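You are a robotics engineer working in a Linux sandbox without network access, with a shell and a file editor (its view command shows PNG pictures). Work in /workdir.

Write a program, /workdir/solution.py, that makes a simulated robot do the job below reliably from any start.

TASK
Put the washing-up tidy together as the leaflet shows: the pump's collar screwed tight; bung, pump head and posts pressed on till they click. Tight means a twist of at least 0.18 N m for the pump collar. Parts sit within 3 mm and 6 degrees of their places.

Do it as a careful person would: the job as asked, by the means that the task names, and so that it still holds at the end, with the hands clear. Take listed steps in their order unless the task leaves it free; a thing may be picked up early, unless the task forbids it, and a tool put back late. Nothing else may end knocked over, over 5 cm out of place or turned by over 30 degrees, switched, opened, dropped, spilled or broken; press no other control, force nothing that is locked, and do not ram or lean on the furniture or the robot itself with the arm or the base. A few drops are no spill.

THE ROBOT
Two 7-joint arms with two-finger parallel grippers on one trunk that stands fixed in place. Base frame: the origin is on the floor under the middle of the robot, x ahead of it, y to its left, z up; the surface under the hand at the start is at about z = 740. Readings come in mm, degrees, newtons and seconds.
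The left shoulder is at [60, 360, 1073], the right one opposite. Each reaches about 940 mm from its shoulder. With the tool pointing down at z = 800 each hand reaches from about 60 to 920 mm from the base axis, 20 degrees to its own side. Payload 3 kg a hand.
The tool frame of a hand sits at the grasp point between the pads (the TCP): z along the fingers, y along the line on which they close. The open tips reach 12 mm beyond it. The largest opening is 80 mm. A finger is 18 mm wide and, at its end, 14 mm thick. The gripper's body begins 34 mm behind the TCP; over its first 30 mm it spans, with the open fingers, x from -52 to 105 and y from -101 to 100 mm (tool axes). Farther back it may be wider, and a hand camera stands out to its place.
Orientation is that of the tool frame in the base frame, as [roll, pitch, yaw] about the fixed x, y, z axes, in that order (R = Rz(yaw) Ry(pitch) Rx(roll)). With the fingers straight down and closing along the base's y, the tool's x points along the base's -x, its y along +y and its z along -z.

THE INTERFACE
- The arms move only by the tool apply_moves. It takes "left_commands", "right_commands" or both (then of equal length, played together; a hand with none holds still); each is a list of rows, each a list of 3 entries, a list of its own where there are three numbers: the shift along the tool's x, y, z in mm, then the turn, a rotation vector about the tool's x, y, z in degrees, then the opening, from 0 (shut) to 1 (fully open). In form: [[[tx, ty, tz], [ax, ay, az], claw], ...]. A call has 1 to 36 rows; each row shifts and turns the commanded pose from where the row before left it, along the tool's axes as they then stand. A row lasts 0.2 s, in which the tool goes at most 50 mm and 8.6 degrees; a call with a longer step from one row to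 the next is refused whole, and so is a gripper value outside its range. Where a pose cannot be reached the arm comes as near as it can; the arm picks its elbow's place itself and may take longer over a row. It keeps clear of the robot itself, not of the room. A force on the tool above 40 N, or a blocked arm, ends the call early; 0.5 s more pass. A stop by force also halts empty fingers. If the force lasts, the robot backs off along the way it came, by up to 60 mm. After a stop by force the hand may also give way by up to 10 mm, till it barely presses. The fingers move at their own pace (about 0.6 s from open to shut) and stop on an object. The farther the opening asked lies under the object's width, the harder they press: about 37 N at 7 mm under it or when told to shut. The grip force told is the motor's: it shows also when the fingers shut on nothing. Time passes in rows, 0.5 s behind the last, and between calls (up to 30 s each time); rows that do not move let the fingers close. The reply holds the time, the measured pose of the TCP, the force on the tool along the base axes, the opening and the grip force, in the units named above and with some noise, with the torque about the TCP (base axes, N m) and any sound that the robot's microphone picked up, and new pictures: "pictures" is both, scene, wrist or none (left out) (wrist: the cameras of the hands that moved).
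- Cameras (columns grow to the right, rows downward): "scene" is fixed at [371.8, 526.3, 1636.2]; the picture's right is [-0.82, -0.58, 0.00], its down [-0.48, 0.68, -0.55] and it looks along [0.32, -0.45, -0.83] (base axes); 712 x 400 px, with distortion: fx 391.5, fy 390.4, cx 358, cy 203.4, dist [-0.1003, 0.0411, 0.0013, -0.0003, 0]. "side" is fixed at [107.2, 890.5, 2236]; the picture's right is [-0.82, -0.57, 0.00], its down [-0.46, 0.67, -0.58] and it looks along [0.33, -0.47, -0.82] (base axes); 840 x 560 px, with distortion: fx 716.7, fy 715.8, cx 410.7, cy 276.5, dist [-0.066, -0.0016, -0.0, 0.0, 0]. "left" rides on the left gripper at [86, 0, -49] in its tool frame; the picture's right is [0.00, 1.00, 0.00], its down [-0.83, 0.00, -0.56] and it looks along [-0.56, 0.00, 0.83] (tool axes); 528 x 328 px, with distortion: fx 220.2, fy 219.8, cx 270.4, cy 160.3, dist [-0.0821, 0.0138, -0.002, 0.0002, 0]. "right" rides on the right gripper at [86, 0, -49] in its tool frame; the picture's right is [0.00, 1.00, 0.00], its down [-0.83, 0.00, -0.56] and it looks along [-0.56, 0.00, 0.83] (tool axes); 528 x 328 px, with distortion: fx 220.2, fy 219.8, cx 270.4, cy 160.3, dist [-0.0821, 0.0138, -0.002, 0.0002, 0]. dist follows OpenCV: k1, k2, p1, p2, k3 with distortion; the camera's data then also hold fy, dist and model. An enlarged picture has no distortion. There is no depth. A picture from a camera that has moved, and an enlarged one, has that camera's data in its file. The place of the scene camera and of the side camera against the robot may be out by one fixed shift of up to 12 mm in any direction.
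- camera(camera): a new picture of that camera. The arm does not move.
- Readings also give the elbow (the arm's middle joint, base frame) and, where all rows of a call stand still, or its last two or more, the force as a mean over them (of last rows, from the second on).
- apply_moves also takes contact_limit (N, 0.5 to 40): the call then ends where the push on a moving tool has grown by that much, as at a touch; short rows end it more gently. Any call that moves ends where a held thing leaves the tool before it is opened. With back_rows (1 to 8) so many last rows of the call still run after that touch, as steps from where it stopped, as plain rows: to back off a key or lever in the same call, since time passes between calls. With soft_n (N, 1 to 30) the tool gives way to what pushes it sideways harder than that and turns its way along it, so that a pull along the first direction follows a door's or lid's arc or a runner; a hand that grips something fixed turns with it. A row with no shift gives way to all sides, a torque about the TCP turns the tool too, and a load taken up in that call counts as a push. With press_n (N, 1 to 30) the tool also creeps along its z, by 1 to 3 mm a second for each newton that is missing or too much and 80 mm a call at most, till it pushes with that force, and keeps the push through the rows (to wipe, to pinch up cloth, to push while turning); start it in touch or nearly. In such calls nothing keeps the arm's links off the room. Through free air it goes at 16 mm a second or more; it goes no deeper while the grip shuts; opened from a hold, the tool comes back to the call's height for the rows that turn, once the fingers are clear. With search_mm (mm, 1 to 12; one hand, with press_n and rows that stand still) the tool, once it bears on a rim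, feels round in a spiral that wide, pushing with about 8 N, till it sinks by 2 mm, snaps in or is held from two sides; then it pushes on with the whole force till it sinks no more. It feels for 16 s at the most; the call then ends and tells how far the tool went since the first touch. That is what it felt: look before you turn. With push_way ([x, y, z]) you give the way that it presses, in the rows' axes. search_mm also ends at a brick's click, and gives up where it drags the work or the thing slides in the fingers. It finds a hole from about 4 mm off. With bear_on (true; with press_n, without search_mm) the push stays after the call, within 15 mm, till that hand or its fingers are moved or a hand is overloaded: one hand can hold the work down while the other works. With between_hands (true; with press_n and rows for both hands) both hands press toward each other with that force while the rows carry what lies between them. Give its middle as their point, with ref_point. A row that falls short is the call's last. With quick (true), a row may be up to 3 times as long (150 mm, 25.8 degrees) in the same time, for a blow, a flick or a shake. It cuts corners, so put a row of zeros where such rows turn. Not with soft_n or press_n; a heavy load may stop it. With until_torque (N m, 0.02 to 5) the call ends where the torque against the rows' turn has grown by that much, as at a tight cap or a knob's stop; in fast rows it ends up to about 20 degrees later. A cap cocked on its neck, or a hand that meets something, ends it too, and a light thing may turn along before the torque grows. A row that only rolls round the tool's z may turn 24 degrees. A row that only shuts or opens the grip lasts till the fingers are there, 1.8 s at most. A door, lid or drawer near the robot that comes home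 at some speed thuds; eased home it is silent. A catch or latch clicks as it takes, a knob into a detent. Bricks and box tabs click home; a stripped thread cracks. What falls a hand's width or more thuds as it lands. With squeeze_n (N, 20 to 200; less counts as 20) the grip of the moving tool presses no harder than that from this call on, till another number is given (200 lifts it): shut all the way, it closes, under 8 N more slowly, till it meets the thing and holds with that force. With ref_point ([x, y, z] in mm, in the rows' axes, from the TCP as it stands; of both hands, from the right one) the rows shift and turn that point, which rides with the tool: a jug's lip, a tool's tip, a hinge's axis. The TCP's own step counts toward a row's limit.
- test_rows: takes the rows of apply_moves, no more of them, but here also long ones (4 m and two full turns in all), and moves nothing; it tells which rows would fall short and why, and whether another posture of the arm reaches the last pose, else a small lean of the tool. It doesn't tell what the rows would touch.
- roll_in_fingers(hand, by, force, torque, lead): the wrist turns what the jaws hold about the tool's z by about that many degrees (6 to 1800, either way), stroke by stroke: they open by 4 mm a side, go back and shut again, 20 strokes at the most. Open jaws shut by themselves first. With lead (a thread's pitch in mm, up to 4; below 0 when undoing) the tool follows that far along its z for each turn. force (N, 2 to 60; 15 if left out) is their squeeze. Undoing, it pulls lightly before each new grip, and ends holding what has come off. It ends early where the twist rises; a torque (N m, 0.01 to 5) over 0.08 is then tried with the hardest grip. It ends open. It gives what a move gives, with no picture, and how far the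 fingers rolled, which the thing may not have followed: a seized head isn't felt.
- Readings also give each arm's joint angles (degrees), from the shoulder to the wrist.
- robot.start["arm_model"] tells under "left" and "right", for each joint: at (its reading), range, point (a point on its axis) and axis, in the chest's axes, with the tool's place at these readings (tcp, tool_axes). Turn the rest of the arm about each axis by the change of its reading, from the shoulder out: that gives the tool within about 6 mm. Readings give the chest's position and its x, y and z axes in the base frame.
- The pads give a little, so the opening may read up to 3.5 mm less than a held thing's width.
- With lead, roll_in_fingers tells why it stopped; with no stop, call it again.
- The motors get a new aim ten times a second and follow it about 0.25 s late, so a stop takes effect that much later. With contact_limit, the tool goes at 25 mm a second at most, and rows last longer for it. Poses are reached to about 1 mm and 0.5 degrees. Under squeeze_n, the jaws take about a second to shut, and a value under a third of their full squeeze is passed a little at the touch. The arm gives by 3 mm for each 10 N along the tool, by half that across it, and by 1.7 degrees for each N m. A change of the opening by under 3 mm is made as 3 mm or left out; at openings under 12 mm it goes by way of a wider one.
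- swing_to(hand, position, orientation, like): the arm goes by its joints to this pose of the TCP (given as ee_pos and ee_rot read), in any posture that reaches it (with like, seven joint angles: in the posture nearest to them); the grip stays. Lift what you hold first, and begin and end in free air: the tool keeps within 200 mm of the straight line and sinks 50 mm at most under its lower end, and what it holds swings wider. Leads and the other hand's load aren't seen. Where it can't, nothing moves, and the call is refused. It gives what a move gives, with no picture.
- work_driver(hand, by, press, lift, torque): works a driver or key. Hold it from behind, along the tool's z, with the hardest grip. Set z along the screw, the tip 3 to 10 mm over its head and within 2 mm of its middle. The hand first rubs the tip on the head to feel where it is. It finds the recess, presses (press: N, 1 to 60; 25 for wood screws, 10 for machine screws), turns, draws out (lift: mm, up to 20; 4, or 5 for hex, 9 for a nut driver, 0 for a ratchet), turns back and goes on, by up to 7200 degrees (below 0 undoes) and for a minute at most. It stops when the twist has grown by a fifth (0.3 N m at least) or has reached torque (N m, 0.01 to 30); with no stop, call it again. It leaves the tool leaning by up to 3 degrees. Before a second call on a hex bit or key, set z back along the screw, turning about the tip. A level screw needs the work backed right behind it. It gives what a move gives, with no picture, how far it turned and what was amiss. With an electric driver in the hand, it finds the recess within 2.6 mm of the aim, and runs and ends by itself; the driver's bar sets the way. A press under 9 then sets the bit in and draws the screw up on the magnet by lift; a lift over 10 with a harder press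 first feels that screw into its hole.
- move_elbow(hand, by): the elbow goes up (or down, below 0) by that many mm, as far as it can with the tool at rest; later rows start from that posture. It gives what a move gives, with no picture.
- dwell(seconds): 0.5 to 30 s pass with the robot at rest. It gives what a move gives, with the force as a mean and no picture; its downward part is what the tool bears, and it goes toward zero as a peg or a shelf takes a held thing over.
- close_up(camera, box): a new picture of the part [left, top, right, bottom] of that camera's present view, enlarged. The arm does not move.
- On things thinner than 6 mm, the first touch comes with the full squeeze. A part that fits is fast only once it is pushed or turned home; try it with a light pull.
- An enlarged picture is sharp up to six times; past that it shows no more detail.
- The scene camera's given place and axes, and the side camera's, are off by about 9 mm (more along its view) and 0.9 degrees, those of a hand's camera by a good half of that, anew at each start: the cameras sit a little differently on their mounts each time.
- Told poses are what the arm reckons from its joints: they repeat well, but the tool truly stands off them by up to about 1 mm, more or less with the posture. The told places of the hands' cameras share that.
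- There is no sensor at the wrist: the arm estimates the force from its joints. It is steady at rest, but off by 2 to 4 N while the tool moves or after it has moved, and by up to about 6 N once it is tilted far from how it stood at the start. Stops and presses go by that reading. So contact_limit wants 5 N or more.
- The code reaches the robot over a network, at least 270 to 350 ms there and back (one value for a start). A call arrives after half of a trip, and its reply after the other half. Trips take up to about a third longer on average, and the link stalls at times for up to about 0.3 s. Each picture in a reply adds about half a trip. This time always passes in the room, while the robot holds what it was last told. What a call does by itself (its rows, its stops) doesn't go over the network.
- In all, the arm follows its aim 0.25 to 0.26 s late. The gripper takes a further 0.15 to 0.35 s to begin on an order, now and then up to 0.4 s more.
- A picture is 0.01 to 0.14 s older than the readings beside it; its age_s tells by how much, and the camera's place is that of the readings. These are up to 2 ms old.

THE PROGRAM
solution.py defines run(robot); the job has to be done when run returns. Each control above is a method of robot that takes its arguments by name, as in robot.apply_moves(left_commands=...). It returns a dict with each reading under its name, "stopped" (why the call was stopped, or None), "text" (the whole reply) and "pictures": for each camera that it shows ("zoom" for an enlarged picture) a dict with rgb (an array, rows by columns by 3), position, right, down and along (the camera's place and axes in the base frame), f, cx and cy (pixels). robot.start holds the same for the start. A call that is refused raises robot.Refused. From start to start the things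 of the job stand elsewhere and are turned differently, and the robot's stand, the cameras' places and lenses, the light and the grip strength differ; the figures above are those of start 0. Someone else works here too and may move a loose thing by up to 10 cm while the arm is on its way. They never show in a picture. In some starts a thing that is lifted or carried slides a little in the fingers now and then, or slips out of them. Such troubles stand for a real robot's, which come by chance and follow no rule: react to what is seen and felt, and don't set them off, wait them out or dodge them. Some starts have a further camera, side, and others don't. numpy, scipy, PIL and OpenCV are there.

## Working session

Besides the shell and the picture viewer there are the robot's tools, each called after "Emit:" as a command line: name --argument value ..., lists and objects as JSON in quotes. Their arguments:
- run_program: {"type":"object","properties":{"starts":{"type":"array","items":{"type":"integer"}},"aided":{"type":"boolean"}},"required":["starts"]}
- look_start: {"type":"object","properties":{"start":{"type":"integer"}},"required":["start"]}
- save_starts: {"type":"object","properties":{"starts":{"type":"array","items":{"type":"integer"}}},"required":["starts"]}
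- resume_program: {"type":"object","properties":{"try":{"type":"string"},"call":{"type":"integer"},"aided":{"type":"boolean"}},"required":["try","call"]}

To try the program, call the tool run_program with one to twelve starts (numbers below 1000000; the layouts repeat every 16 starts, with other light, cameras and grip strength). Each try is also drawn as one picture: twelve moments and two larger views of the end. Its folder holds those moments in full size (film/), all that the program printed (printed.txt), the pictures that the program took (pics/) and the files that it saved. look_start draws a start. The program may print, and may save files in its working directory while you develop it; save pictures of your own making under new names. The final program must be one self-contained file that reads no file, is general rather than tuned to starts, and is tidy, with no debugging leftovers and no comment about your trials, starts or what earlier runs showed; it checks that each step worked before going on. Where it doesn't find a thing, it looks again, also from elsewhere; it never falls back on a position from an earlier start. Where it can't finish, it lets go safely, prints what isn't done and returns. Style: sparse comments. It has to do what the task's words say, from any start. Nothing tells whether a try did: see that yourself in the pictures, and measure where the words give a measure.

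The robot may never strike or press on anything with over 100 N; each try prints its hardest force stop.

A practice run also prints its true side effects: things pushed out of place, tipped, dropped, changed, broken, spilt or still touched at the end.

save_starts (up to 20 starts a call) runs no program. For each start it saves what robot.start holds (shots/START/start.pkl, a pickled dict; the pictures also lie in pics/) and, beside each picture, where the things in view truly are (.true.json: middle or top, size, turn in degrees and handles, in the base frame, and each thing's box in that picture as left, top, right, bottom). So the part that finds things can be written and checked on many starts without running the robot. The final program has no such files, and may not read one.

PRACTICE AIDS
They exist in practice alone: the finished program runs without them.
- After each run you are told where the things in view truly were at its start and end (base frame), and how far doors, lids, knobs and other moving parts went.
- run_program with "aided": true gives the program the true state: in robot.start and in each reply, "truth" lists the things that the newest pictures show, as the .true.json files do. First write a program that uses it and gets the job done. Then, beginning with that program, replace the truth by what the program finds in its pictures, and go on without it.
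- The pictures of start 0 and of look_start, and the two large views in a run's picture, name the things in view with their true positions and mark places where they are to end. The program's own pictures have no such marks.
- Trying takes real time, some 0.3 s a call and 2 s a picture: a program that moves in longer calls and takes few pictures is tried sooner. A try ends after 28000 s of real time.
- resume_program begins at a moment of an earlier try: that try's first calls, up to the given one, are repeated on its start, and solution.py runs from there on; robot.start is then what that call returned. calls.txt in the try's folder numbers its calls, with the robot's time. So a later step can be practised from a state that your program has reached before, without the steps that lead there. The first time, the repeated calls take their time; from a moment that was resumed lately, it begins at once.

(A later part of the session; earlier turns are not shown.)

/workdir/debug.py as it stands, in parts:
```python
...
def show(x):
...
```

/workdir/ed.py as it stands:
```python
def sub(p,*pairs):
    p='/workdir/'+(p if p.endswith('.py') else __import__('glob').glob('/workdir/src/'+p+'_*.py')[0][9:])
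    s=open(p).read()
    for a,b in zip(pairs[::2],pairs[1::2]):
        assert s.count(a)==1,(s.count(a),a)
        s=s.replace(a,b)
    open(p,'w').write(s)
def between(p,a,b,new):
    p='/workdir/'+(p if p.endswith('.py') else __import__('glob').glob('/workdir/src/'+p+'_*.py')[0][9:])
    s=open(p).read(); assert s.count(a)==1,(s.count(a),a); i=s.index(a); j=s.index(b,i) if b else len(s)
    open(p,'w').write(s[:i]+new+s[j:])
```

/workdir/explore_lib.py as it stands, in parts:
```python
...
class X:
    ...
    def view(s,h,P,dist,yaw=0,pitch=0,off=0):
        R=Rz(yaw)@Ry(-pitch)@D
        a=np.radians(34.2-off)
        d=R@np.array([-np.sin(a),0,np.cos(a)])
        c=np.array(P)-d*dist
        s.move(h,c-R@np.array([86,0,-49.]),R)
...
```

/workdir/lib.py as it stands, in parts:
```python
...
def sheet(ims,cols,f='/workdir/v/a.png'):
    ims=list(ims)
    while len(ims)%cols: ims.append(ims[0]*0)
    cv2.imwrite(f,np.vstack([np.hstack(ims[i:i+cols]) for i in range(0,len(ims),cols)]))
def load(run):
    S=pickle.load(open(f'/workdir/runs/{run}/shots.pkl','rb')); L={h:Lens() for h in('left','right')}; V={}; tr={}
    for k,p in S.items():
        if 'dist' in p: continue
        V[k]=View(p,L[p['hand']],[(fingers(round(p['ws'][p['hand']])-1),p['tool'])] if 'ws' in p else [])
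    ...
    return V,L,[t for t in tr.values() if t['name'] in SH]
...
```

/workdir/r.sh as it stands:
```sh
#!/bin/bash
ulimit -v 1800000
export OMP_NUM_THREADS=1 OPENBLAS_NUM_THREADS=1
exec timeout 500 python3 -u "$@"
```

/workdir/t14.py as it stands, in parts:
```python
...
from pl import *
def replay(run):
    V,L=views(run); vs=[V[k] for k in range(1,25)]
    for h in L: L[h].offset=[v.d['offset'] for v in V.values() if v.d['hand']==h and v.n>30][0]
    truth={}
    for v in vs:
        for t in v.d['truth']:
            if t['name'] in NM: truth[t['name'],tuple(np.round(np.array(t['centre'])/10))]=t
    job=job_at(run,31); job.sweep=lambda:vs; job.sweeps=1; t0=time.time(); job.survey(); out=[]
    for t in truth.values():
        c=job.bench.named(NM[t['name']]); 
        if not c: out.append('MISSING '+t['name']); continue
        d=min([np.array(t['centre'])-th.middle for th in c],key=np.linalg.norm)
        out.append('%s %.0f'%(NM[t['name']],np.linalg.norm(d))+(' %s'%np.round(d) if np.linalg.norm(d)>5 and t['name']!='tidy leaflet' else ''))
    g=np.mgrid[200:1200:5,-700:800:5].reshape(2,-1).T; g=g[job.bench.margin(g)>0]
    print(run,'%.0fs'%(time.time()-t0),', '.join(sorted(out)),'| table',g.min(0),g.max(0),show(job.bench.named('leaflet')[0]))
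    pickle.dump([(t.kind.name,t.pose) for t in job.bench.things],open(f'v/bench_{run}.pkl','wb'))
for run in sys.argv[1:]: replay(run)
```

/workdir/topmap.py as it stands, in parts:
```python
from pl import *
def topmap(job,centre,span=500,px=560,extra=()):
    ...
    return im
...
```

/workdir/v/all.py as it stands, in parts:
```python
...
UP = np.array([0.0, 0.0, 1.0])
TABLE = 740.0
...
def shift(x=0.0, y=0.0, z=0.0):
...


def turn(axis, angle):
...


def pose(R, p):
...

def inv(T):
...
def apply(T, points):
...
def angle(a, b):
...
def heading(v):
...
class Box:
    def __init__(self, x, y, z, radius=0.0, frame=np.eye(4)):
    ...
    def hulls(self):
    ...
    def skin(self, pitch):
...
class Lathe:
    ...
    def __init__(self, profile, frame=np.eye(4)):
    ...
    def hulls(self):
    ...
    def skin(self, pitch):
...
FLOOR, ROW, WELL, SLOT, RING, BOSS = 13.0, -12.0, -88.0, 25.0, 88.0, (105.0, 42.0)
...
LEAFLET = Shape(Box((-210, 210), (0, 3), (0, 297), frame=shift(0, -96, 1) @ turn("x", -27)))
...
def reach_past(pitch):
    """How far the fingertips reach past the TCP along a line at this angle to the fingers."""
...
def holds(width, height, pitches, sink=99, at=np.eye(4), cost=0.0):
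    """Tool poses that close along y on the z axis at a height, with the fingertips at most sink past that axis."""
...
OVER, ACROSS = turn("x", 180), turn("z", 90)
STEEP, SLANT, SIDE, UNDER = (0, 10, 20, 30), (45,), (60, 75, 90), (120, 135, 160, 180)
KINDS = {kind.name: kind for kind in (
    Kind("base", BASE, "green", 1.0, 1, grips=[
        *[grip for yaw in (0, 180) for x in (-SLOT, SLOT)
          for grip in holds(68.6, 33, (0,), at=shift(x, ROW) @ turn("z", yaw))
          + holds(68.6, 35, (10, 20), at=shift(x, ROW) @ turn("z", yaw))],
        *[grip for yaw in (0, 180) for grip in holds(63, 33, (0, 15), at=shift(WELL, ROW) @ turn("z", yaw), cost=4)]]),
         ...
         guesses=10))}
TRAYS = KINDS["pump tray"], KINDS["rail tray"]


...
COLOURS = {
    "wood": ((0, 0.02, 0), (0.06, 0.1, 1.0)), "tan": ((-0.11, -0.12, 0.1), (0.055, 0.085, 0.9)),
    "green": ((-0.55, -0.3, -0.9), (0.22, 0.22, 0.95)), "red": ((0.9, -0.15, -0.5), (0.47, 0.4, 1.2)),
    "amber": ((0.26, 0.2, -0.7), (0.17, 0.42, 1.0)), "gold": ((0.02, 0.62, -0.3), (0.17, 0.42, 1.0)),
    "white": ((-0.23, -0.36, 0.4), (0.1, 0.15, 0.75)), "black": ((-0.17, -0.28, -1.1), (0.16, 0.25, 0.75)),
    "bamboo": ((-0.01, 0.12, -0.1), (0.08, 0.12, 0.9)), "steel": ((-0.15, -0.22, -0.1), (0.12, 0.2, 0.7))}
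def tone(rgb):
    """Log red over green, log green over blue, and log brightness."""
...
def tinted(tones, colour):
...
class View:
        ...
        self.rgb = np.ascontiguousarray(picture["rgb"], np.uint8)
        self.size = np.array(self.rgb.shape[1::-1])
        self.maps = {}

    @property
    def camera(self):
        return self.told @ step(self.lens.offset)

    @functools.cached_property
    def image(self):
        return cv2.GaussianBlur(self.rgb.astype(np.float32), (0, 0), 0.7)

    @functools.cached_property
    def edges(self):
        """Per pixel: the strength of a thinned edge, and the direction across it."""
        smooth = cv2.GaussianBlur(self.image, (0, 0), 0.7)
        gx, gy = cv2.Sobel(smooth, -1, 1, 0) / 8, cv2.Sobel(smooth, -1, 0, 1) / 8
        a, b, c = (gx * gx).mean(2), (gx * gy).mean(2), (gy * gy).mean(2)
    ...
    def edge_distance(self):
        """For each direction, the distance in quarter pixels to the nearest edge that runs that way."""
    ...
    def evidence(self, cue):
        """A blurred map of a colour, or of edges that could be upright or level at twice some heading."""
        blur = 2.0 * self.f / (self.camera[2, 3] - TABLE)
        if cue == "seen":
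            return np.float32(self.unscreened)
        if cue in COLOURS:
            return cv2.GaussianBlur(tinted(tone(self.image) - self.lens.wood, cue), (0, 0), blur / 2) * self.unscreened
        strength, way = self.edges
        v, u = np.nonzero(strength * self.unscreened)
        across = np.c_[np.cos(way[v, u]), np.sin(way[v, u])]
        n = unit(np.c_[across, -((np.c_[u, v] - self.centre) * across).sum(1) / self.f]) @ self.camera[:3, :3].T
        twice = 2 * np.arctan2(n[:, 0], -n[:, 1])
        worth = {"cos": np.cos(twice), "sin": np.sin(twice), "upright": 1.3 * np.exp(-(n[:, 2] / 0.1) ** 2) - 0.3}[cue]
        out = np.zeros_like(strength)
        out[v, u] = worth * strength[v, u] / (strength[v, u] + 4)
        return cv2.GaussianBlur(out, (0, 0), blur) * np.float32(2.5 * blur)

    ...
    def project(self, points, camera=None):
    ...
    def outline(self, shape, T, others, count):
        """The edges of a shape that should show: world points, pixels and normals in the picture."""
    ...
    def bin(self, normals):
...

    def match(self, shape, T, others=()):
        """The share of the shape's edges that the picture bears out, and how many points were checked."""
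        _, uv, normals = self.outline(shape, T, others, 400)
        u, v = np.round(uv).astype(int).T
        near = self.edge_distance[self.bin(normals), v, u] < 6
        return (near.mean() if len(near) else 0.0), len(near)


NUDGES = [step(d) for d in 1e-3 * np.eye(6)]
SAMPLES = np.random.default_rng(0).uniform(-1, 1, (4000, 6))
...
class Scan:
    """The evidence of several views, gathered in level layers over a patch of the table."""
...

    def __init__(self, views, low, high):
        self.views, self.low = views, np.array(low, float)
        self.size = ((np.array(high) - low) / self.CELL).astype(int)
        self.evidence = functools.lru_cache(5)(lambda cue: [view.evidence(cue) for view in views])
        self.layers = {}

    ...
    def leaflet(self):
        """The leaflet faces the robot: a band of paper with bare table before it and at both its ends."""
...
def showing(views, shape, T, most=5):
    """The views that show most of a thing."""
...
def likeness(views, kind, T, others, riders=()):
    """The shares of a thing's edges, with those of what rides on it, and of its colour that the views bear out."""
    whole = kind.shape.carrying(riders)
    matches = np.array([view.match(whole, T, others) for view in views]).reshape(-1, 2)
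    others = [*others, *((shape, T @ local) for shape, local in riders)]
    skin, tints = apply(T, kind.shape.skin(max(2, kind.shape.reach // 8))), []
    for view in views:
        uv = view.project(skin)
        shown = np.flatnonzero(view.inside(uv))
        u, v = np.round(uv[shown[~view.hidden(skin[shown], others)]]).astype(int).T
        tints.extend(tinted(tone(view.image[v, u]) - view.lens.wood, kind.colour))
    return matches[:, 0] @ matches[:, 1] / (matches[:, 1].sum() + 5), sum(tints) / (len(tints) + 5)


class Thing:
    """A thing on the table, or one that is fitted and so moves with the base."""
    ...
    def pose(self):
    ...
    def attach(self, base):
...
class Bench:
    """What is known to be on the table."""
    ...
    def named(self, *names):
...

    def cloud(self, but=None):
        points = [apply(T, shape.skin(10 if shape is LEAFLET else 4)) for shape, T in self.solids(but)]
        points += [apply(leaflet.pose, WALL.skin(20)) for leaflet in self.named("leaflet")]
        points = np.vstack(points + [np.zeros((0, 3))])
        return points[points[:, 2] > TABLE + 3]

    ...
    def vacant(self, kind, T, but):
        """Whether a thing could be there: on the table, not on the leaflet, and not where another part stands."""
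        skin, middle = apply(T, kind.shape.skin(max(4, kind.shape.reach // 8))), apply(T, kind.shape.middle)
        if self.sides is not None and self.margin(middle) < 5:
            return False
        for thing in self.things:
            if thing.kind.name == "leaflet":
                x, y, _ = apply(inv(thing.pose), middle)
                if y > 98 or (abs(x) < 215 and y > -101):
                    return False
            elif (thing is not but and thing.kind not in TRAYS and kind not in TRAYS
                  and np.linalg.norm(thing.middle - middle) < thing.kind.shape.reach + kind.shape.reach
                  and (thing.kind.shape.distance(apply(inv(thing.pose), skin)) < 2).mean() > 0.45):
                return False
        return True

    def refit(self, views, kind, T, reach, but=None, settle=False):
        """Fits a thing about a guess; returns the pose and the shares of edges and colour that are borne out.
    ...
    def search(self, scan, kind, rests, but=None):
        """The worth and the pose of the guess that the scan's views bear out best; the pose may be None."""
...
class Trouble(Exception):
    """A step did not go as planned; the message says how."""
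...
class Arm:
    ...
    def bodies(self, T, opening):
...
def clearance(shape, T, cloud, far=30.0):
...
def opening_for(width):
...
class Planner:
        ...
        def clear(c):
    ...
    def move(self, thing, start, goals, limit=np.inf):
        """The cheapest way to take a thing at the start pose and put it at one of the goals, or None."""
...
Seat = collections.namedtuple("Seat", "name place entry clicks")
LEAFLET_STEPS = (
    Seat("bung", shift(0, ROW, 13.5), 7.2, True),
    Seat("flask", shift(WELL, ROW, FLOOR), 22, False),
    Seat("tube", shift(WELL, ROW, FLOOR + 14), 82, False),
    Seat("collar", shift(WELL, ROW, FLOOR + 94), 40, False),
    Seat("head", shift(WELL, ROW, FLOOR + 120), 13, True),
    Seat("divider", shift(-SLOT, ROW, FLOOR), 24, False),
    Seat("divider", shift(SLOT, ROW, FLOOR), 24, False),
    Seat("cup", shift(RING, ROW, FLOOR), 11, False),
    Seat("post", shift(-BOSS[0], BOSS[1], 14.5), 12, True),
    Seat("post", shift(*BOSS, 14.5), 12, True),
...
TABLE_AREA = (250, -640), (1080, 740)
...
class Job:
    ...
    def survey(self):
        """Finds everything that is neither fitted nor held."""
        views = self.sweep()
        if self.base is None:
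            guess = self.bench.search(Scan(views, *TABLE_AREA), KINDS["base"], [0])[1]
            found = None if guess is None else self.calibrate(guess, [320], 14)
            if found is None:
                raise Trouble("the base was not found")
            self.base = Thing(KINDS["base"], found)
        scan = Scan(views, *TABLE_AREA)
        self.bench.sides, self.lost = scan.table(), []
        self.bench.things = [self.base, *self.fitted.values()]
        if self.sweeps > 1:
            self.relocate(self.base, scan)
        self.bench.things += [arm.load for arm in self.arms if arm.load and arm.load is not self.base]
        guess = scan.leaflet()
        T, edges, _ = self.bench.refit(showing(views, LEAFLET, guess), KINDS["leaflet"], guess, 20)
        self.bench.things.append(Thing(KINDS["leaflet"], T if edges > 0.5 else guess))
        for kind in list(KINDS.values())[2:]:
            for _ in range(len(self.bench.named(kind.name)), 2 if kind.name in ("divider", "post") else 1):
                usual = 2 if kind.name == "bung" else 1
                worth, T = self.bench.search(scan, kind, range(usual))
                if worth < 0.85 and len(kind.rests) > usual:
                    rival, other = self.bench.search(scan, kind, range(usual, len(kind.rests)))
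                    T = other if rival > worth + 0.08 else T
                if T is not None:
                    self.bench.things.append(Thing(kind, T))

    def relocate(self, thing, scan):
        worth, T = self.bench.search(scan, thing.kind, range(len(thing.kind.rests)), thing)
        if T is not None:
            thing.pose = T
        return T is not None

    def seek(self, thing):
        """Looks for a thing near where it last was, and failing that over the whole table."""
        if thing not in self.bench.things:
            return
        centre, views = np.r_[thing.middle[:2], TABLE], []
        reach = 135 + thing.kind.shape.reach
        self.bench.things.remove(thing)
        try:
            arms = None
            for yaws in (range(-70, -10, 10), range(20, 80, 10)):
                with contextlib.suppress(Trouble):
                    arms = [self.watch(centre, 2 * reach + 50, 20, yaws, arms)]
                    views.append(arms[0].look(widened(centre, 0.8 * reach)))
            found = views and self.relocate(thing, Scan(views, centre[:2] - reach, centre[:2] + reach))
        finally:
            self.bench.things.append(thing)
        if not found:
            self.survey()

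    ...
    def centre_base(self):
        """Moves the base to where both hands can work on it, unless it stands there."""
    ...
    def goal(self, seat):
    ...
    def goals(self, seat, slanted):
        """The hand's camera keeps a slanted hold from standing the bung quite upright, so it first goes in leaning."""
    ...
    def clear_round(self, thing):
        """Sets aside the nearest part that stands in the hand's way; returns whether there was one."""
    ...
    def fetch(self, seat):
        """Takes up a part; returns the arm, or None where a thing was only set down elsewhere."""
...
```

View /workdir/v/a.png

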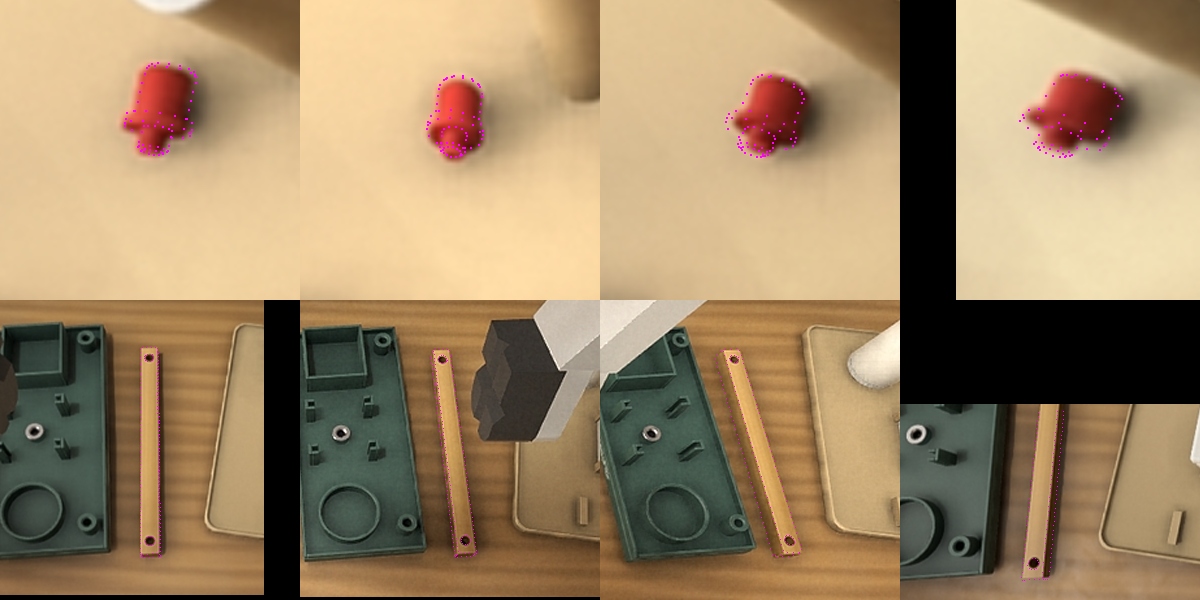

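```bash
cd /workdir && python3 - <<'E'
from ed import sub,between
between('c','''    @functools.cached_property
    def unscreened(self):''','        across = np.c_[np.cos(way','''    def outside(self, hulls, margin):
        """A mask of the pixels that lie a margin away from some convex bodies."""
        mask = np.ones(self.rgb.shape[:2], np.uint8)
        for hull in hulls:
            if apply(inv(self.camera), hull)[:, 2].min() > 10:
                cv2.fillConvexPoly(mask, cv2.convexHull(np.int32(self.project(hull))), 0)
        return cv2.erode(mask, np.ones((2 * margin + 1,) * 2))

    @functools.cached_property
    def unscreened(self):
        return self.outside([apply(T, hull) for shape, T in self.screens for hull in shape.hulls], 7)

    def evidence(self, cue, clutter):
        """A blurred map of a colour, or of edges that could be upright or, off the clutter, level at twice a heading."""
        blur = 2.0 * self.f / (self.camera[2, 3] - TABLE)
        if cue == "seen":
            return np.float32(self.unscreened)
        if cue in COLOURS:
            return cv2.GaussianBlur(tinted(tone(self.image) - self.lens.wood, cue), (0, 0), blur / 2) * self.unscreened
        strength, way = self.edges
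        v, u = np.nonzero(strength * self.unscreened * self.outside([] if cue == "upright" else clutter, 4))
''')
between('c','    def match(self','NUDGES =','''    def match(self, shape, T, others=(), play=0):
        """The share of the shape's edges that the picture bears out, within some pixels' play, and their count."""
        _, uv, normals = self.outline(shape, T, others, 400)
        (u, v), bins = np.round(uv).astype(int).T, self.bin(normals)
        near = [np.count_nonzero(self.edge_distance[bins, v + dv, u + du] < 6) * (1 - 0.03 * np.hypot(du, dv))
                for du, dv in itertools.product(range(-play, play + 1), repeat=2)]
        return max(near) / max(len(uv), 1), len(uv)


''')
sub('d','def __init__(self, views, low, high):','def __init__(self, views, low, high, clutter=()):',
'[view.evidence(cue) for view in views]','[view.evidence(cue, clutter) for view in views]',
'view.match(whole, T, others) for view in views','view.match(whole, T, others, 2 * (len(views) > 1)) for view in views',
'''    def cloud(self, but=None):''','''    def clutter(self):
        """The leaflet and the rims and fixtures of the trays, whose edges can be taken for a part's."""
        return [apply(thing.pose, hull) for thing in self.named("leaflet", "pump tray", "rail tray", "base")
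                for hull in thing.kind.shape.hulls[thing.kind.name != "leaflet":]]

    def cloud(self, but=None):''',
'(abs(x) < 215 and y > -101)','(abs(x) < 215 and y > -115)')
sub('g','''        self.bench.things = [self.base, *self.fitted.values()]
        if self.sweeps > 1:
            self.relocate(self.base, scan)
        self.bench.things += [arm.load for arm in self.arms if arm.load and arm.load is not self.base]
        guess = scan.leaflet()
        T, edges, _ = self.bench.refit(showing(views, LEAFLET, guess), KINDS["leaflet"], guess, 20)
        self.bench.things.append(Thing(KINDS["leaflet"], T if edges > 0.5 else guess))
        for kind in list(KINDS.values())[2:]:
            for _ in range(len(self.bench.named(kind.name)), 2 if kind.name in ("divider", "post") else 1):
                usual = 2 if kind.name == "bung" else 1
                worth, T = self.bench.search(scan, kind, range(usual))
                if worth < 0.85 and len(kind.rests) > usual:
                    rival, other = self.bench.search(scan, kind, range(usual, len(kind.rests)))
                    T = other if rival > worth + 0.08 else T
                if T is not None:
                    self.bench.things.append(Thing(kind, T))
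''','''        self.bench.things = [self.base, *self.fitted.values()]
        guess = scan.leaflet()
        T, edges, _ = self.bench.refit(showing(views, LEAFLET, guess), KINDS["leaflet"], guess, 20)
        self.bench.things.append(Thing(KINDS["leaflet"], T if edges > 0.5 else guess))
        self.bench.things += [arm.load for arm in self.arms if arm.load and arm.load is not self.base]
        if self.sweeps > 1:
            self.relocate(self.base, scan)
        for kind in TRAYS:
            self.discover(scan, kind)
        scan = Scan(views, *TABLE_AREA, self.bench.clutter())
        for kind in PARTS:
            for _ in range(len(self.bench.named(kind.name)), sum(seat.name == kind.name for seat in LEAFLET_STEPS)):
                self.discover(scan, kind)

    def discover(self, scan, kind):
        """Adds a thing of this kind to the bench if it is seen; one that has fallen over has to fit clearly better."""
        usual = 2 if kind.name == "bung" else 1
        worth, T = self.bench.search(scan, kind, range(usual))
        if worth < 0.9:
            rival, other = self.bench.search(scan, kind, range(usual, len(kind.rests)))
            T = other if rival > worth + 0.08 else T
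        if T is not None:
            self.bench.things.append(Thing(kind, T))
''',
'''Scan(views, centre[:2] - reach, centre[:2] + reach))''','''Scan(views, centre[:2] - reach, centre[:2] + reach,
                                                        self.bench.clutter()))''')
sub('b','TRAYS = KINDS["pump tray"], KINDS["rail tray"]\n','TRAYS, PARTS = list(KINDS.values())[2:4], list(KINDS.values())[4:]\n')
sub('t14.py',"job.survey(); out=[]","W.clear(); job.survey(); out=[]","def replay(run):","""W={}
_s=Bench.search
def srch(self,scan,kind,rests,but=None):
    r=_s(self,scan,kind,rests,but); W.setdefault(kind.name,[]).append(('!' if len(rests) and rests[0] else '')+'%.2f'%r[0]); return r
Bench.search=srch
def replay(run):""","    pickle.dump(","    print('     ',' '.join(k+' '+'/'.join(v) for k,v in W.items()))\n    pickle.dump(")
E
(./r.sh t14.py 015_start16 015_start19 015_start24 & ./r.sh t14.py 015_start17 015_start20 015_start18; wait) | cut -c1-260
```

```text
015_start17 28s bar 1, base 1, bung 1, collar 1, cup 1, divider 1, divider 1, flask 1, head 0, leaflet 19, post 1, post 1, pump tray 2, rail tray 1, tube 1 | table [ 295 -525] [1070  665] leaflet<973.1 -126.6 740.0 t0.0 y-91.9>
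      pump tray 0.93 rail tray 0.90 flask 1.09 cup 1.21 divider 1.14/1.12 tube 0.97 collar 1.12 head 0.98 bung 0.99 post 1.03/1.02 bar 1.18
015_start16 27s bar 2, base 2, bung 2, collar 2, cup 1, divider 1, divider 2, flask 2, head 2, post 2, post 2, pump tray 2, rail tray 3, tube 3 | table [ 345 -480] [1070  705] leaflet<1029.1 -51.2 740.0 t0.0 y-90.4>
      pump tray 0.94 rail tray 0.95 flask 1.16 cup 1.20 divider 1.14/1.09 tube 1.01 collar 1.12 head 0.94 bung 1.04 post 1.13/1.07 bar 1.14
015_start19 26s bar 1, base 1, bung 1, collar 1, cup 0, divider 1, divider 1, flask 1, head 1, leaflet 26, post 1, post 2, pump tray 4, rail tray 1, tube 4 | table [ 345 -630] [1070  555] leaflet<1016.6 -224.4 740.0 t0.0 y-89.8>
      pump tray 0.96 rail tray 0.92 flask 1.11 cup 1.22 divider 1.17/1.13 tube 1.05 collar 1.23 head 1.08 bung 1.02 post 1.13/1.07 bar 1.19
015_start20 31s bar 3, base 1, bung 3, collar 3, cup 4, divider 1, divider 5, flask 4, head 3, leaflet 25, post 3, post 4, pump tray 2, rail tray 4, tube 2 | table [ 270 -435] [1035  735] leaflet<927.1 -19.7 740.0 t0.0 y-90.5>
      pump tray 0.90/0.00 rail tray 0.79/0.00 flask 1.08 cup 1.14 divider 1.13/1.02 tube 1.03 collar 1.11 head 0.89/!0.00 bung 0.81/!0.00 post 0.98/0.96 bar 1.17
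015_start24 28s bar 1, base 1, bung 1, collar 2, cup 1, divider 1, divider 1, flask 2, head 1, leaflet 24, post 1, post 1, pump tray 1, rail tray 2, tube 1 | table [ 270 -630] [1035  565] leaflet<918.0 -224.9 740.0 t0.0 y-90.1>
      pump tray 0.94 rail tray 0.89/0.00 flask 1.13 cup 1.21 divider 1.14/1.13 tube 1.08 collar 1.15 head 1.01 bung 1.12 post 1.06/1.02 bar 1.10
015_start18 30s bar 1, base 1, bung 1, collar 2, cup 2, divider 3, divider 3, flask 2, head 1, leaflet 22, post 2, post 3, pump tray 2, rail tray 2, tube 3 | table [ 270 -430] [1030  735] leaflet<926.8 23.0 740.0 t0.0 y-90.7>
      pump tray 0.91 rail tray 0.88/0.00 flask 1.10 cup 1.20 divider 1.15/1.10 tube 1.06 collar 1.14 head 0.84/!0.00 bung 0.98 post 1.03/1.01 bar 1.09
```

```bash
cd /workdir && cat > dry.py <<'E'
from topmap import *
START=pickle.load(open('shots/0/start.pkl','rb'))
def mk(things):
    job=Job(types.SimpleNamespace(start=START)); job.bench.things=[Thing(KINDS[k],T) for k,T in things]
    job.bench.sides=np.array([[-1,0,340],[1,0,-1100],[0,1,-700],[0,-1,-520.]]); job.base=job.bench.named('base')[0]; return job
def at(x,y,yaw,z=740): return shift(x,y,z)@turn('z',yaw)
def hit(a,b,m):
    (ka,Ta),(kb,Tb)=a,b; p=apply(Ta,KINDS[ka].shape.skin(5)); p=p[p[:,2]>745.5] if 'tray' in ka else p
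    return clearance(KINDS[kb].shape,Tb,p,m+1)<m
def random_layout(seed):
    r=np.random.default_rng(seed); U=r.uniform
    while True:
        x0=U(600,750); PT=at(x0+U(0,30),U(300,505),U(-101,-79)); RT=at(x0+U(-10,30),PT[1,3]-U(640,710),U(-101,-78)); y0=(PT[1,3]+RT[1,3])/2
        th=[('leaflet',at(max(915,x0+275),y0-U(130,190),-90)),('pump tray',PT),('rail tray',RT),('base',at(x0+U(-30,30),y0+U(-50,50),U(-180,180)))]
        if not(hit(th[3],th[1],15) or hit(th[3],th[2],15) or hit(th[3],th[0],15)): break
    th+=[('tube',PT@shift(50,76,5))]+[('post',RT@shift(x,95,5)) for x in(30,85)]+[('divider',RT@shift(x,-15,5)) for x in(-40,40)]
    def add(k,gen,m):
        for _ in range(500):
            n=(k,gen())
            if not any(hit(o,n,m if 'tray' not in o[0] else 1) for o in th): th.append(n); return
        raise ValueError
    add('cup',lambda:RT@shift(-60,75,5),1)
    add('flask',lambda:at(U(520,940),U(150,580),U(0,90)),15) 
    add('bar',lambda:RT@shift(0,-100,12) if r.random()<.5 else at(U(460,730),y0-U(80,350),U(0,180)),-1)
    for k,z in(('collar',5),('head',5)): add(k,lambda:PT@at(U(-60,60),U(-55,55),U(0,360),z),2)
    add('bung',lambda:PT@at(U(-20,85),U(-50,65),U(0,360),5)@KINDS['bung'].rests[1],1.5)
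    return th
def dry(job,steps=range(11),name=''):
    out=[]; t0=time.time()
    def pick(thing,move): out.append('%s:%s%.0f'%(thing.kind.name,move.arm.name[0],move.cost)); job._t=thing
    def set_down(arm,goals): job._t.pose=goals[0]; out[-1]+='v'
    job.pick,job.set_down=pick,set_down; job.centre_base(); out.append(show(job.base.pose)+'[%.0fs]'%(time.time()-t0))
    for i in steps:
        seat=LEAFLET_STEPS[i]; t0=time.time()
        for n in range(6):
            try: arm=job.fetch(seat)
            except Trouble as e: out.append('T'); arm=None; job.lost=[]
            if arm:
                th=job._t
                if seat.name=='bung' and th.pose[2,2]<.7: th.pose=job.goals(seat,True)[3]; out[-1]+='/'; continue
                th.pose=job.goal(seat); th.attach(job.base); job.fitted[i]=th; break
        else: out.append('FAIL '+seat.name); cv2.imwrite(f'v/fail_{name}.png',topmap(job,job.bench.named(seat.name)[0].middle)); break
        if time.time()-t0>8: out.append('[%.0fs]'%(time.time()-t0))
    print(name,' '.join(out))
if __name__=='__main__':
    for a in sys.argv[2:]:
        steps=range(int(sys.argv[1]))
        dry(mk(random_layout(int(a)) if a.isdigit() else pickle.load(open(f'v/bench_{a}.pkl','rb'))),steps,a)
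E
(./r.sh dry.py 11 015_start16 015_start19 015_start24 & ./r.sh dry.py 11 015_start17 015_start20 015_start18; wait) | cut -c1-360
```

```text
015_start17 base:r1v <550.0 60.0 740.0 t0.0 y135.0>[1s] bung:l4v bung:l8/ bung:r0 [9s] T T T T T T FAIL flask
015_start16 base:l1v <490.0 -60.0 740.0 t0.0 y-90.0>[0s] bung:l6v bung:l10/ bung:l0 [12s] flask:l5 tube:l2 collar:l1 head:l0 divider:r8 cup:r1v T T T T T T FAIL divider
015_start19 base:l1v <490.0 -60.0 740.0 t0.0 y-90.0>[1s] bung:l3v bung:l9/ bung:l0 T T T T T T FAIL flask
015_start20 base:l1v <550.0 140.0 740.0 t0.0 y180.0>[0s] bung:l6v bung:l9/ bung:l0 [10s] flask:l13 tube:l1 collar:l1 head:l0 divider:r11 cup:r1v T divider:r20 cup:r2 post:r2 post:r2 bar:r4
015_start24 base:r1v <490.0 0.0 740.0 t0.0 y90.0>[0s] bung:l0 flask:l6 tube:l1 collar:l1 head:l3 divider:r12 divider:r16 cup:r0 post:r2 post:r2 bar:r5
015_start18 base:l1v <550.0 100.0 740.0 t0.0 y165.0>[0s] bung:l29v bung:r15/ bung:l0 flask:l2 tube:l1 collar:l1 head:l0 divider:r10 divider:r21 cup:r1 post:r2 post:r2 bar:r3
```

```bash
cd /workdir && cat > t15.py <<'E'
from dry import *
ims=[]
for run in ('015_start17','015_start19'):
    job=mk(pickle.load(open(f'v/bench_{run}.pkl','rb'))); f=job.bench.named('flask')[0]; print(run,show(f))
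    why(job,f,[f.pose],f.kind.grips,job.bench.cloud())
    T=min([f.pose@t@g for g,w,c in f.kind.grips for t in f.kind.twins],key=job.arms[0].strain)
    ims.append(topmap(job,f.middle-[100,0,0],700,extra=job.arms[0].bodies(T,70)))
sheet(ims,2)
E
./r.sh t15.py
```

```text
015_start17 flask<937.5 161.0 738.3 t0.0 y16.6>
left pitch 50 <927.6 158.0 806.3 t50.0 y-163.4> strain 15.3/15.3 low f 51.2 p 9.1 w 174 clear [ 5.37 -3.4  30.  ] crowd inf
left pitch 50 <927.6 158.0 806.3 t50.0 y16.6> strain 13.8/13.8 low f 51.2 p 52.7 w 174 clear [ 5.37 -3.4  30.  ] crowd inf
left pitch 55 <922.8 156.6 810.3 t55.0 y16.6> strain 16.0/16.0 low f 55.6 p 50.9 w 187 clear [ 6.95  2.17 30.  ] crowd inf
left pitch 45 <922.9 156.6 810.3 t45.0 y16.6> strain 12.5/12.5 low f 55.0 p 62.5 w 191 clear [ 6.95 -1.18 30.  ] crowd inf
left pitch 45 <922.9 156.6 810.3 t45.0 y-163.4> strain 13.8/13.8 low f 55.0 p 22.9 w 191 clear [ 6.95 -1.18 30.  ] crowd inf
left pitch 55 <922.8 156.6 810.3 t55.0 y-163.4> strain 19.3/19.3 low f 55.6 p 3.8 w 187 clear [ 6.95  2.17 30.  ] crowd inf
015_start19 flask<947.7 182.6 738.3 t0.0 y59.5>
left pitch 50 <938.7 187.9 806.3 t50.0 y149.5> strain 13.6/13.6 low f 51.2 p 9.2 w 154 clear [  6.95 -11.18  10.2 ] crowd inf
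left pitch 55 <934.4 190.5 810.3 t55.0 y-30.5> strain 21.7/21.7 low f 55.6 p 50.9 w 173 clear [  6.95 -18.54  12.27] crowd inf
left pitch 45 <934.5 190.4 810.3 t45.0 y149.5> strain 12.1/12.1 low f 55.0 p 22.9 w 175 clear [  6.95 -14.72  14.61] crowd inf
left pitch 55 <934.4 190.5 810.3 t55.0 y149.5> strain 16.7/16.7 low f 55.6 p 3.8 w 173 clear [  6.95 -18.54  12.27] crowd inf
```

View /workdir/v/a.png

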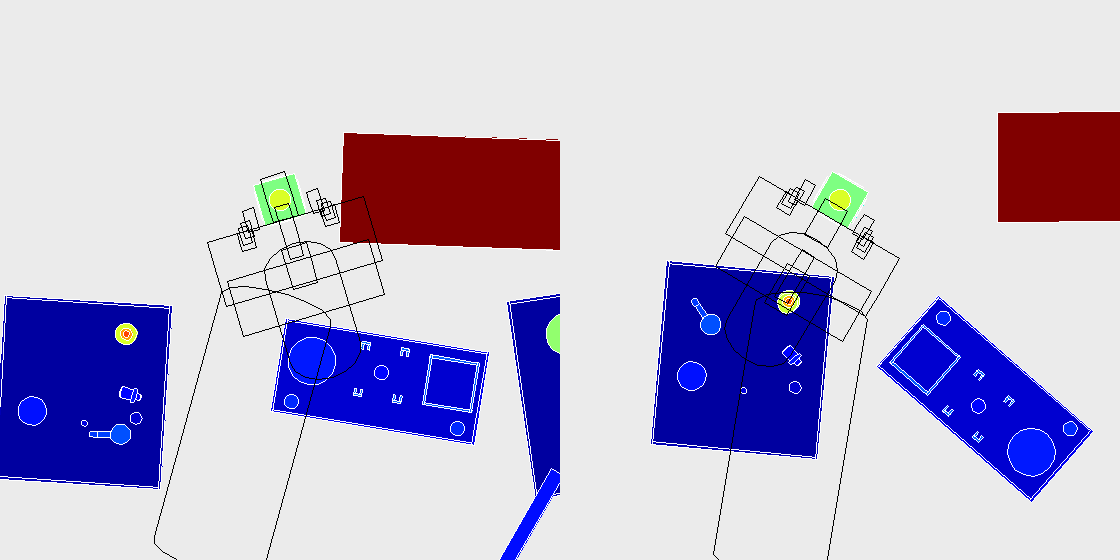

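```bash
cd /workdir && python3 - <<'E'
from ed import sub,between
sub('b',"""holds(56, 72, (45, 55), 0, cost=3) + holds(56, 45, (90,))),""","""holds(56, 72, (45, 55), 0, cost=3) + holds(56, 45, (90,))
         + [grip for yaw in range(0, 90, 10) for pitch in (25, 40, 50, 60)
            for grip in holds(27.6, 85.5 + reach_past(pitch), (pitch,), at=turn("z", yaw), cost=3)]),""",
"""         holds(11.5, 59, STEEP + SLANT, at=ACROSS) + holds(62, 55""","""         [grip for y in (0, -18, 18) for grip in holds(11.5, 59, STEEP + SLANT, at=shift(y=y) @ ACROSS, cost=abs(y) / 9)]
         + holds(62, 55""")
E
(./r.sh dry.py 11 015_start16 015_start19 015_start24 1 2 3 4 5 6 7 8 & ./r.sh dry.py 11 015_start17 015_start20 015_start18 9 10 11 12 13 14 15 16; wait) 2>&1 | cut -c1-260 | sed 's/740.0 t0.0//; s/\.0//g'
```

```text
015_start16 base:l1v <490 -60  y-90>[1s] bung:l6v bung:l10/ bung:l0 [13s] flask:l5 tube:l2 collar:l1 head:l0 divider:r8 divider:r21 cup:r1 post:r2 post:r2 bar:r2
015_start17 base:r1v <550 60  y135>[1s] bung:l4v bung:l8/ bung:r0 [9s] flask:l19v flask:l2 [10s] tube:l1 collar:l1 head:l1 cup:r1v T divider:r11 divider:r15 cup:r2 post:r2 post:r2 bar:l2
015_start19 base:l1v <490 -60  y-90>[1s] bung:l3v bung:l9/ bung:l0 flask:l31v flask:r2 [13s] tube:l2 collar:l1 head:l1 divider:r8 divider:r21 cup:r1 post:r3 post:r3 bar:r2
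015_start20 base:l1v <550 140  y180>[0s] bung:l6v bung:l9/ bung:l0 [11s] flask:l11 tube:l1 collar:l1 head:l0 divider:r11 divider:l14 cup:l1 post:r2 post:r2 bar:r4
015_start24 base:r1v <490 0  y90>[0s] bung:l0 flask:l6 tube:l1 collar:l1 head:l3 divider:r12 divider:r16 cup:r0 post:r2 post:r2 bar:r5
015_start18 base:l1v <550 100  y165>[0s] bung:l29v bung:r15/ bung:l0 flask:l2 tube:l1 collar:l1 head:l0 divider:r10 divider:l16 cup:r1 post:r2 post:r2 bar:r3
1 base:r1v <550 80  y135>[1s] bung:l5v bung:l9/ bung:l0 [11s] flask:l18v flask:r2 [12s] tube:l1 collar:l5 head:l1 cup:r0v T divider:r11 divider:r15 cup:r1 post:r2 post:r2 bar:l3
9 base:r1v <490 40  y90>[0s] bung:l4v bung:l9/ bung:r0 flask:l14 tube:l2 collar:l4 head:l1 cup:r1v T divider:r11 divider:r15 cup:l0 post:r2 post:r4 bar:r2
10 base:l1v <530 140  y180>[0s] bung:l7v bung:l9/ bung:l0 [9s] flask:l12 tube:l2 collar:l1 head:l5 divider:r11 divider:r18 cup:r5 post:r3 post:r3 bar:r2
2 base:l1v <550 140  y150>[0s] bung:l5v bung:l9/ bung:l0 flask:l2 tube:l1 collar:l1 head:l0 divider:r13 divider:r20 cup:r3 post:r2 post:r3 T T T T T T FAIL bar
11 base:r1v <550 40  y180>[0s] bung:l13/ bung:r0 flask:l2 tube:l1 collar:l1 head:l0 divider:r10 divider:l26 cup:r0 post:r2 post:r2 bar:r5
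3 base:r1v <550 80  y180>[0s] bung:l13v bung:l12/ bung:l0 flask:l4 tube:l1 collar:l1 head:l4 divider:r9 divider:l17 cup:r0 post:r2 post:r2 T T T T T T FAIL bar
12 base:l1v <550 80  y150>[0s] bung:l12v bung:l12/ bung:l0 flask:l2 tube:l1 collar:l1 head:l0 divider:r12 divider:r19 cup:r1 post:r2 post:r2 bar:l2
4 base:l1v <490 40  y90>[0s] bung:l12v bung:r12/ bung:r0 [8s] flask:l2 tube:l2 collar:l1 head:l0 cup:r4v T divider:r12 divider:r14 cup:r1 post:r3 post:r4 bar:r6
13 base:l6v <550 80  y135>[1s] bung:l4v bung:l12/ bung:l0 [9s] flask:l2 tube:l2 collar:l1 head:l2 cup:r1v T divider:r11 divider:r15 cup:r2 post:r2 post:r3 bar:r3
5 base:l1v <550 80  y150>[0s] bung:l10v bung:r14/ bung:l0 flask:l9 tube:l2 collar:l1 head:l2 divider:r12 divider:r19 cup:r1 post:r2 post:r2 bar:r3
14 base:l1v <550 140  y165>[0s] bung:l6v bung:l9/ bung:l0 flask:l2 tube:l2 collar:l1 head:l1 divider:r11 divider:r21 cup:r3 post:r2 post:r3 bar:r4
6 base:l1v <490 20  y90>[0s] bung:l5v bung:l13/ bung:r0 flask:l7 tube:l1 collar:l1 head:l6 cup:r0v T divider:r11 divider:r14 cup:l0 post:r2 post:r2 bar:r3
15 base:l1v <570 120  y150>[0s] bung:l4v bung:l8/ bung:l0 flask:l2 tube:l1 collar:l1 head:l4 divider:r12 divider:r20 cup:r2 post:r2 post:r3 bar:l2
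7 base:l7v <590 80  y105>[0s] bung:l7v bung:r11/ bung:l0 [10s] flask:l3 tube:l1 collar:l2 head:l4 cup:r1v T divider:r11 divider:l27 cup:r3 post:r2 post:r4 bar:r5
16 base:r3v <550 100  y150>[0s] bung:l7v bung:r14/ bung:l0 [11s] flask:l16v flask:r2 [11s] tube:l1 collar:l1 head:l0 divider:r12 divider:r20 cup:r1 post:r2 post:r2 bar:l2
8 base:r2v <550 60  y135>[0s] bung:l17v bung:l12/ bung:r0 flask:l5 tube:l1 collar:l1 head:l2 cup:r0v T divider:r11 divider:r15 cup:r1 post:r2 post:r2 bar:r3
```

```bash
cd /workdir && python3 - <<'E'
from ed import sub,between
sub('g','''    Seat("cup", shift(RING, ROW, FLOOR), 11, False),
''','','''    Seat("divider", shift(-SLOT''','''    Seat("cup", shift(RING, ROW, FLOOR), 11, False),
    Seat("divider", shift(-SLOT''')
sub('dry.py',"out.append('%s:%s%.0f'%(thing.kind.name,move.arm.name[0],move.cost)); job._t=thing",
"out.append('%s:%s%.0f'%(thing.kind.name,move.arm.name[0],move.cost)+(detail(job,thing,move) if thing.kind.name in DET else '')); job._t=thing",
"def dry(","""DET=os.environ.get('DET','').split(',')
def detail(job,thing,m):
    put=m.put@inv(thing.pose)@m.take; op=opening_for(m.width); rest=job.bench.cloud(thing)
    def c(T): return '%.0f,%.0f,%.0f'%tuple(np.min([[clearance(*b,rest) for b in m.arm.bodies(P,op)] for P in [T@shift(z=-d) for d in (0,10,25,45,70)]+[shift(z=d)@T for d in (15,45)]],axis=0))
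    return '(w%.0f t%.0f %s>%s)'%(m.width,angle(m.take[:3,2],-UP),c(m.take),c(put))
def dry(""","        steps=range(int(sys.argv[1]))\n","        steps=eval(sys.argv[1])\n",
"    for i in steps:\n","    for i in range(max(steps)+1):\n        if i not in steps:\n            seat=LEAFLET_STEPS[i]; th=[t for t in job.bench.named(seat.name) if t.base is None][0]; th.pose=job.goal(seat); th.attach(job.base); continue\n")
E
export DET=divider; (./r.sh dry.py '[5,6,7]' 015_start16 015_start19 015_start24 1 2 3 4 7 & ./r.sh dry.py '[5,6,7]' 015_start17 015_start20 015_start18 9 10 11 12; wait) 2>&1 | cut -c1-260 | sed 's/740.0 t0.0//; s/\.0//g'; python3 -c "
import cv2,numpy as np; cv2.imwrite('v/a.png',np.hstack([cv2.imread(f'v/fail_{n}.png') for n in (2,3)]))"
```

```text
015_start16 base:l1v <490 -60  y-90>[1s] cup:r1 T T T T T T FAIL divider
015_start17 base:r1v <550 60  y135>[1s] cup:r1 T T T T T T FAIL divider
015_start19 base:l1v <490 -60  y-90>[1s] cup:r1 T T T T T T FAIL divider
015_start24 base:r1v <490 0  y90>[0s] cup:r0 T T T T T T FAIL divider
015_start20 base:l1v <550 140  y180>[0s] cup:l1 T T T T T T FAIL divider
1 base:r1v <550 80  y135>[0s] cup:r1 T T T T T T FAIL divider
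015_start18 base:l1v <550 100  y165>[0s] cup:r1 bar:l5v T T T T T T FAIL divider
9 base:r1v <490 40  y90>[0s] cup:r1 T T T T T T FAIL divider
2 base:l1v <550 140  y150>[0s] cup:r3 T T T T T T FAIL divider
10 base:l1v <530 140  y180>[0s] cup:r5 T T T T T T FAIL divider
3 base:r1v <550 80  y180>[0s] cup:r0 T T T T T T FAIL divider
11 base:r1v <550 40  y180>[0s] cup:r0 T T T T T T FAIL divider
4 base:l1v <490 40  y90>[0s] cup:r4 bar:r9v T T T T T T FAIL divider
12 base:l1v <550 80  y150>[0s] cup:r1 T T T T T T FAIL divider
7 base:l7v <590 80  y105>[0s] cup:r2 T T T T T T FAIL divider
```

View /workdir/v/a.png

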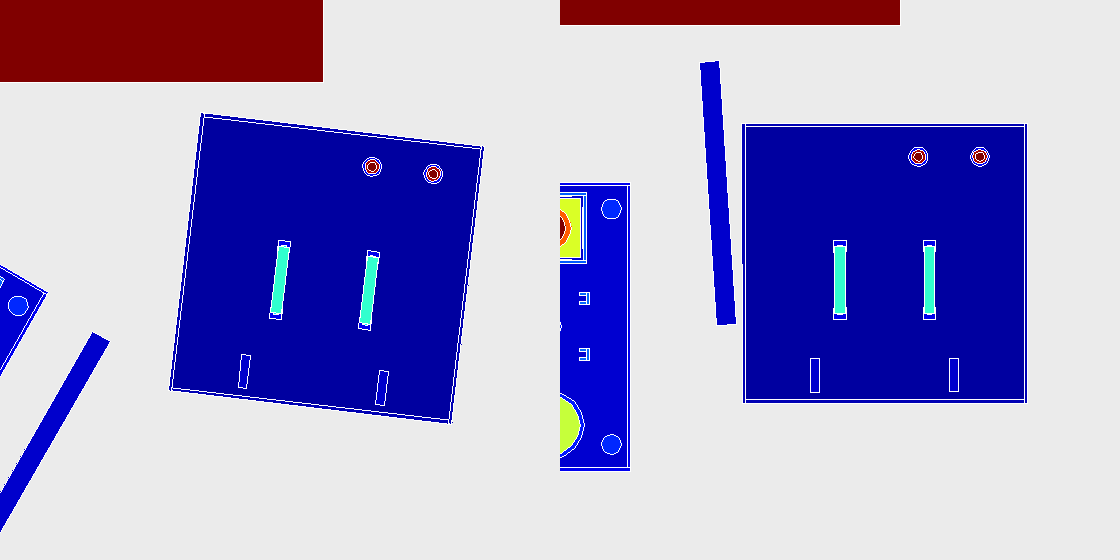

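```bash
cd /workdir && python3 - <<'E'
from ed import sub,between
sub('g','''    Seat("cup", shift(RING, ROW, FLOOR), 11, False),
''','','''    Seat("post", shift(-BOSS''','''    Seat("cup", shift(RING, ROW, FLOOR), 11, False),
    Seat("post", shift(-BOSS''',
'''            if not self.clear_round(loose[0]):
                self.lost += loose
            raise Trouble(f"the {seat.name} lay where neither hand could take it")
''','''            if any(self.clear_round(thing) for thing in loose):
                return None
            self.lost += loose
            raise Trouble(f"the {seat.name} lies where neither hand can take it")
''')
E
export DET=divider; (./r.sh dry.py '[5,6]' 015_start16 015_start19 015_start24 1 4 7 & ./r.sh dry.py '[5,6]' 015_start17 015_start20 015_start18 11 12; wait) 2>&1 | cut -c1-260 | sed 's/740.0 t0.0//; s/\.0//g'; ./r.sh dry.py '[10]' 2 3;  python3 -c "
import cv2,numpy as np; cv2.imwrite('v/a.png',np.hstack([cv2.imread(f'v/fail_{n}.png') for n in (2,3)]))"
```

```text
015_start16 base:l1v <490 -60  y-90>[0s] divider:r8(w62 t20 6,9,30>17,10,30) divider:r21(w12 t30 30,30,30>10,4,30)
015_start17 base:r1v <550 60  y135>[1s] cup:r1v divider:r11(w62 t38 28,30,30>16,6,30) divider:r15(w62 t47 29,9,30>18,30,30)
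015_start19 base:l1v <490 -60  y-90>[1s] divider:r8(w62 t20 5,9,30>17,10,30) divider:r21(w12 t30 30,30,30>10,4,30)
015_start24 base:r1v <490 0  y90>[0s] divider:r12(w62 t38 28,30,30>16,6,30) divider:r16(w62 t47 29,10,30>18,30,30)
015_start20 base:l1v <550 140  y180>[0s] divider:r11(w62 t20 3,8,30>17,10,30) divider:l14(w12 t30 30,30,30>10,4,30)
1 base:r1v <550 80  y135>[0s] cup:r0v divider:r11(w62 t38 28,30,30>16,6,30) divider:r15(w62 t47 29,10,30>18,30,30)
015_start18 base:l1v <550 100  y165>[0s] divider:r10(w62 t20 4,9,30>17,10,30) divider:l16(w12 t30 30,30,30>10,4,30)
4 base:l1v <490 40  y90>[0s] cup:r4v divider:r12(w62 t38 28,30,30>16,6,30) divider:r14(w62 t47 29,10,30>18,30,30)
11 base:r1v <550 40  y180>[1s] divider:r10(w62 t20 5,8,30>17,10,30) divider:l26(w12 t45 30,30,30>8,12,30)
12 base:l1v <550 80  y150>[0s] divider:r12(w62 t20 5,8,30>17,10,30) divider:r19(w62 t47 22,4,30>18,30,30)
7 base:l7v <590 80  y105>[0s] cup:r1v divider:r11(w62 t38 28,30,30>16,6,30) divider:l27(w12 t45 30,30,30>8,7,30)
2 base:l1v <550.0 140.0 740.0 t0.0 y150.0>[1s] T T T T T T FAIL bar
3 base:r1v <550.0 80.0 740.0 t0.0 y180.0>[0s] T T T T T T FAIL bar
```

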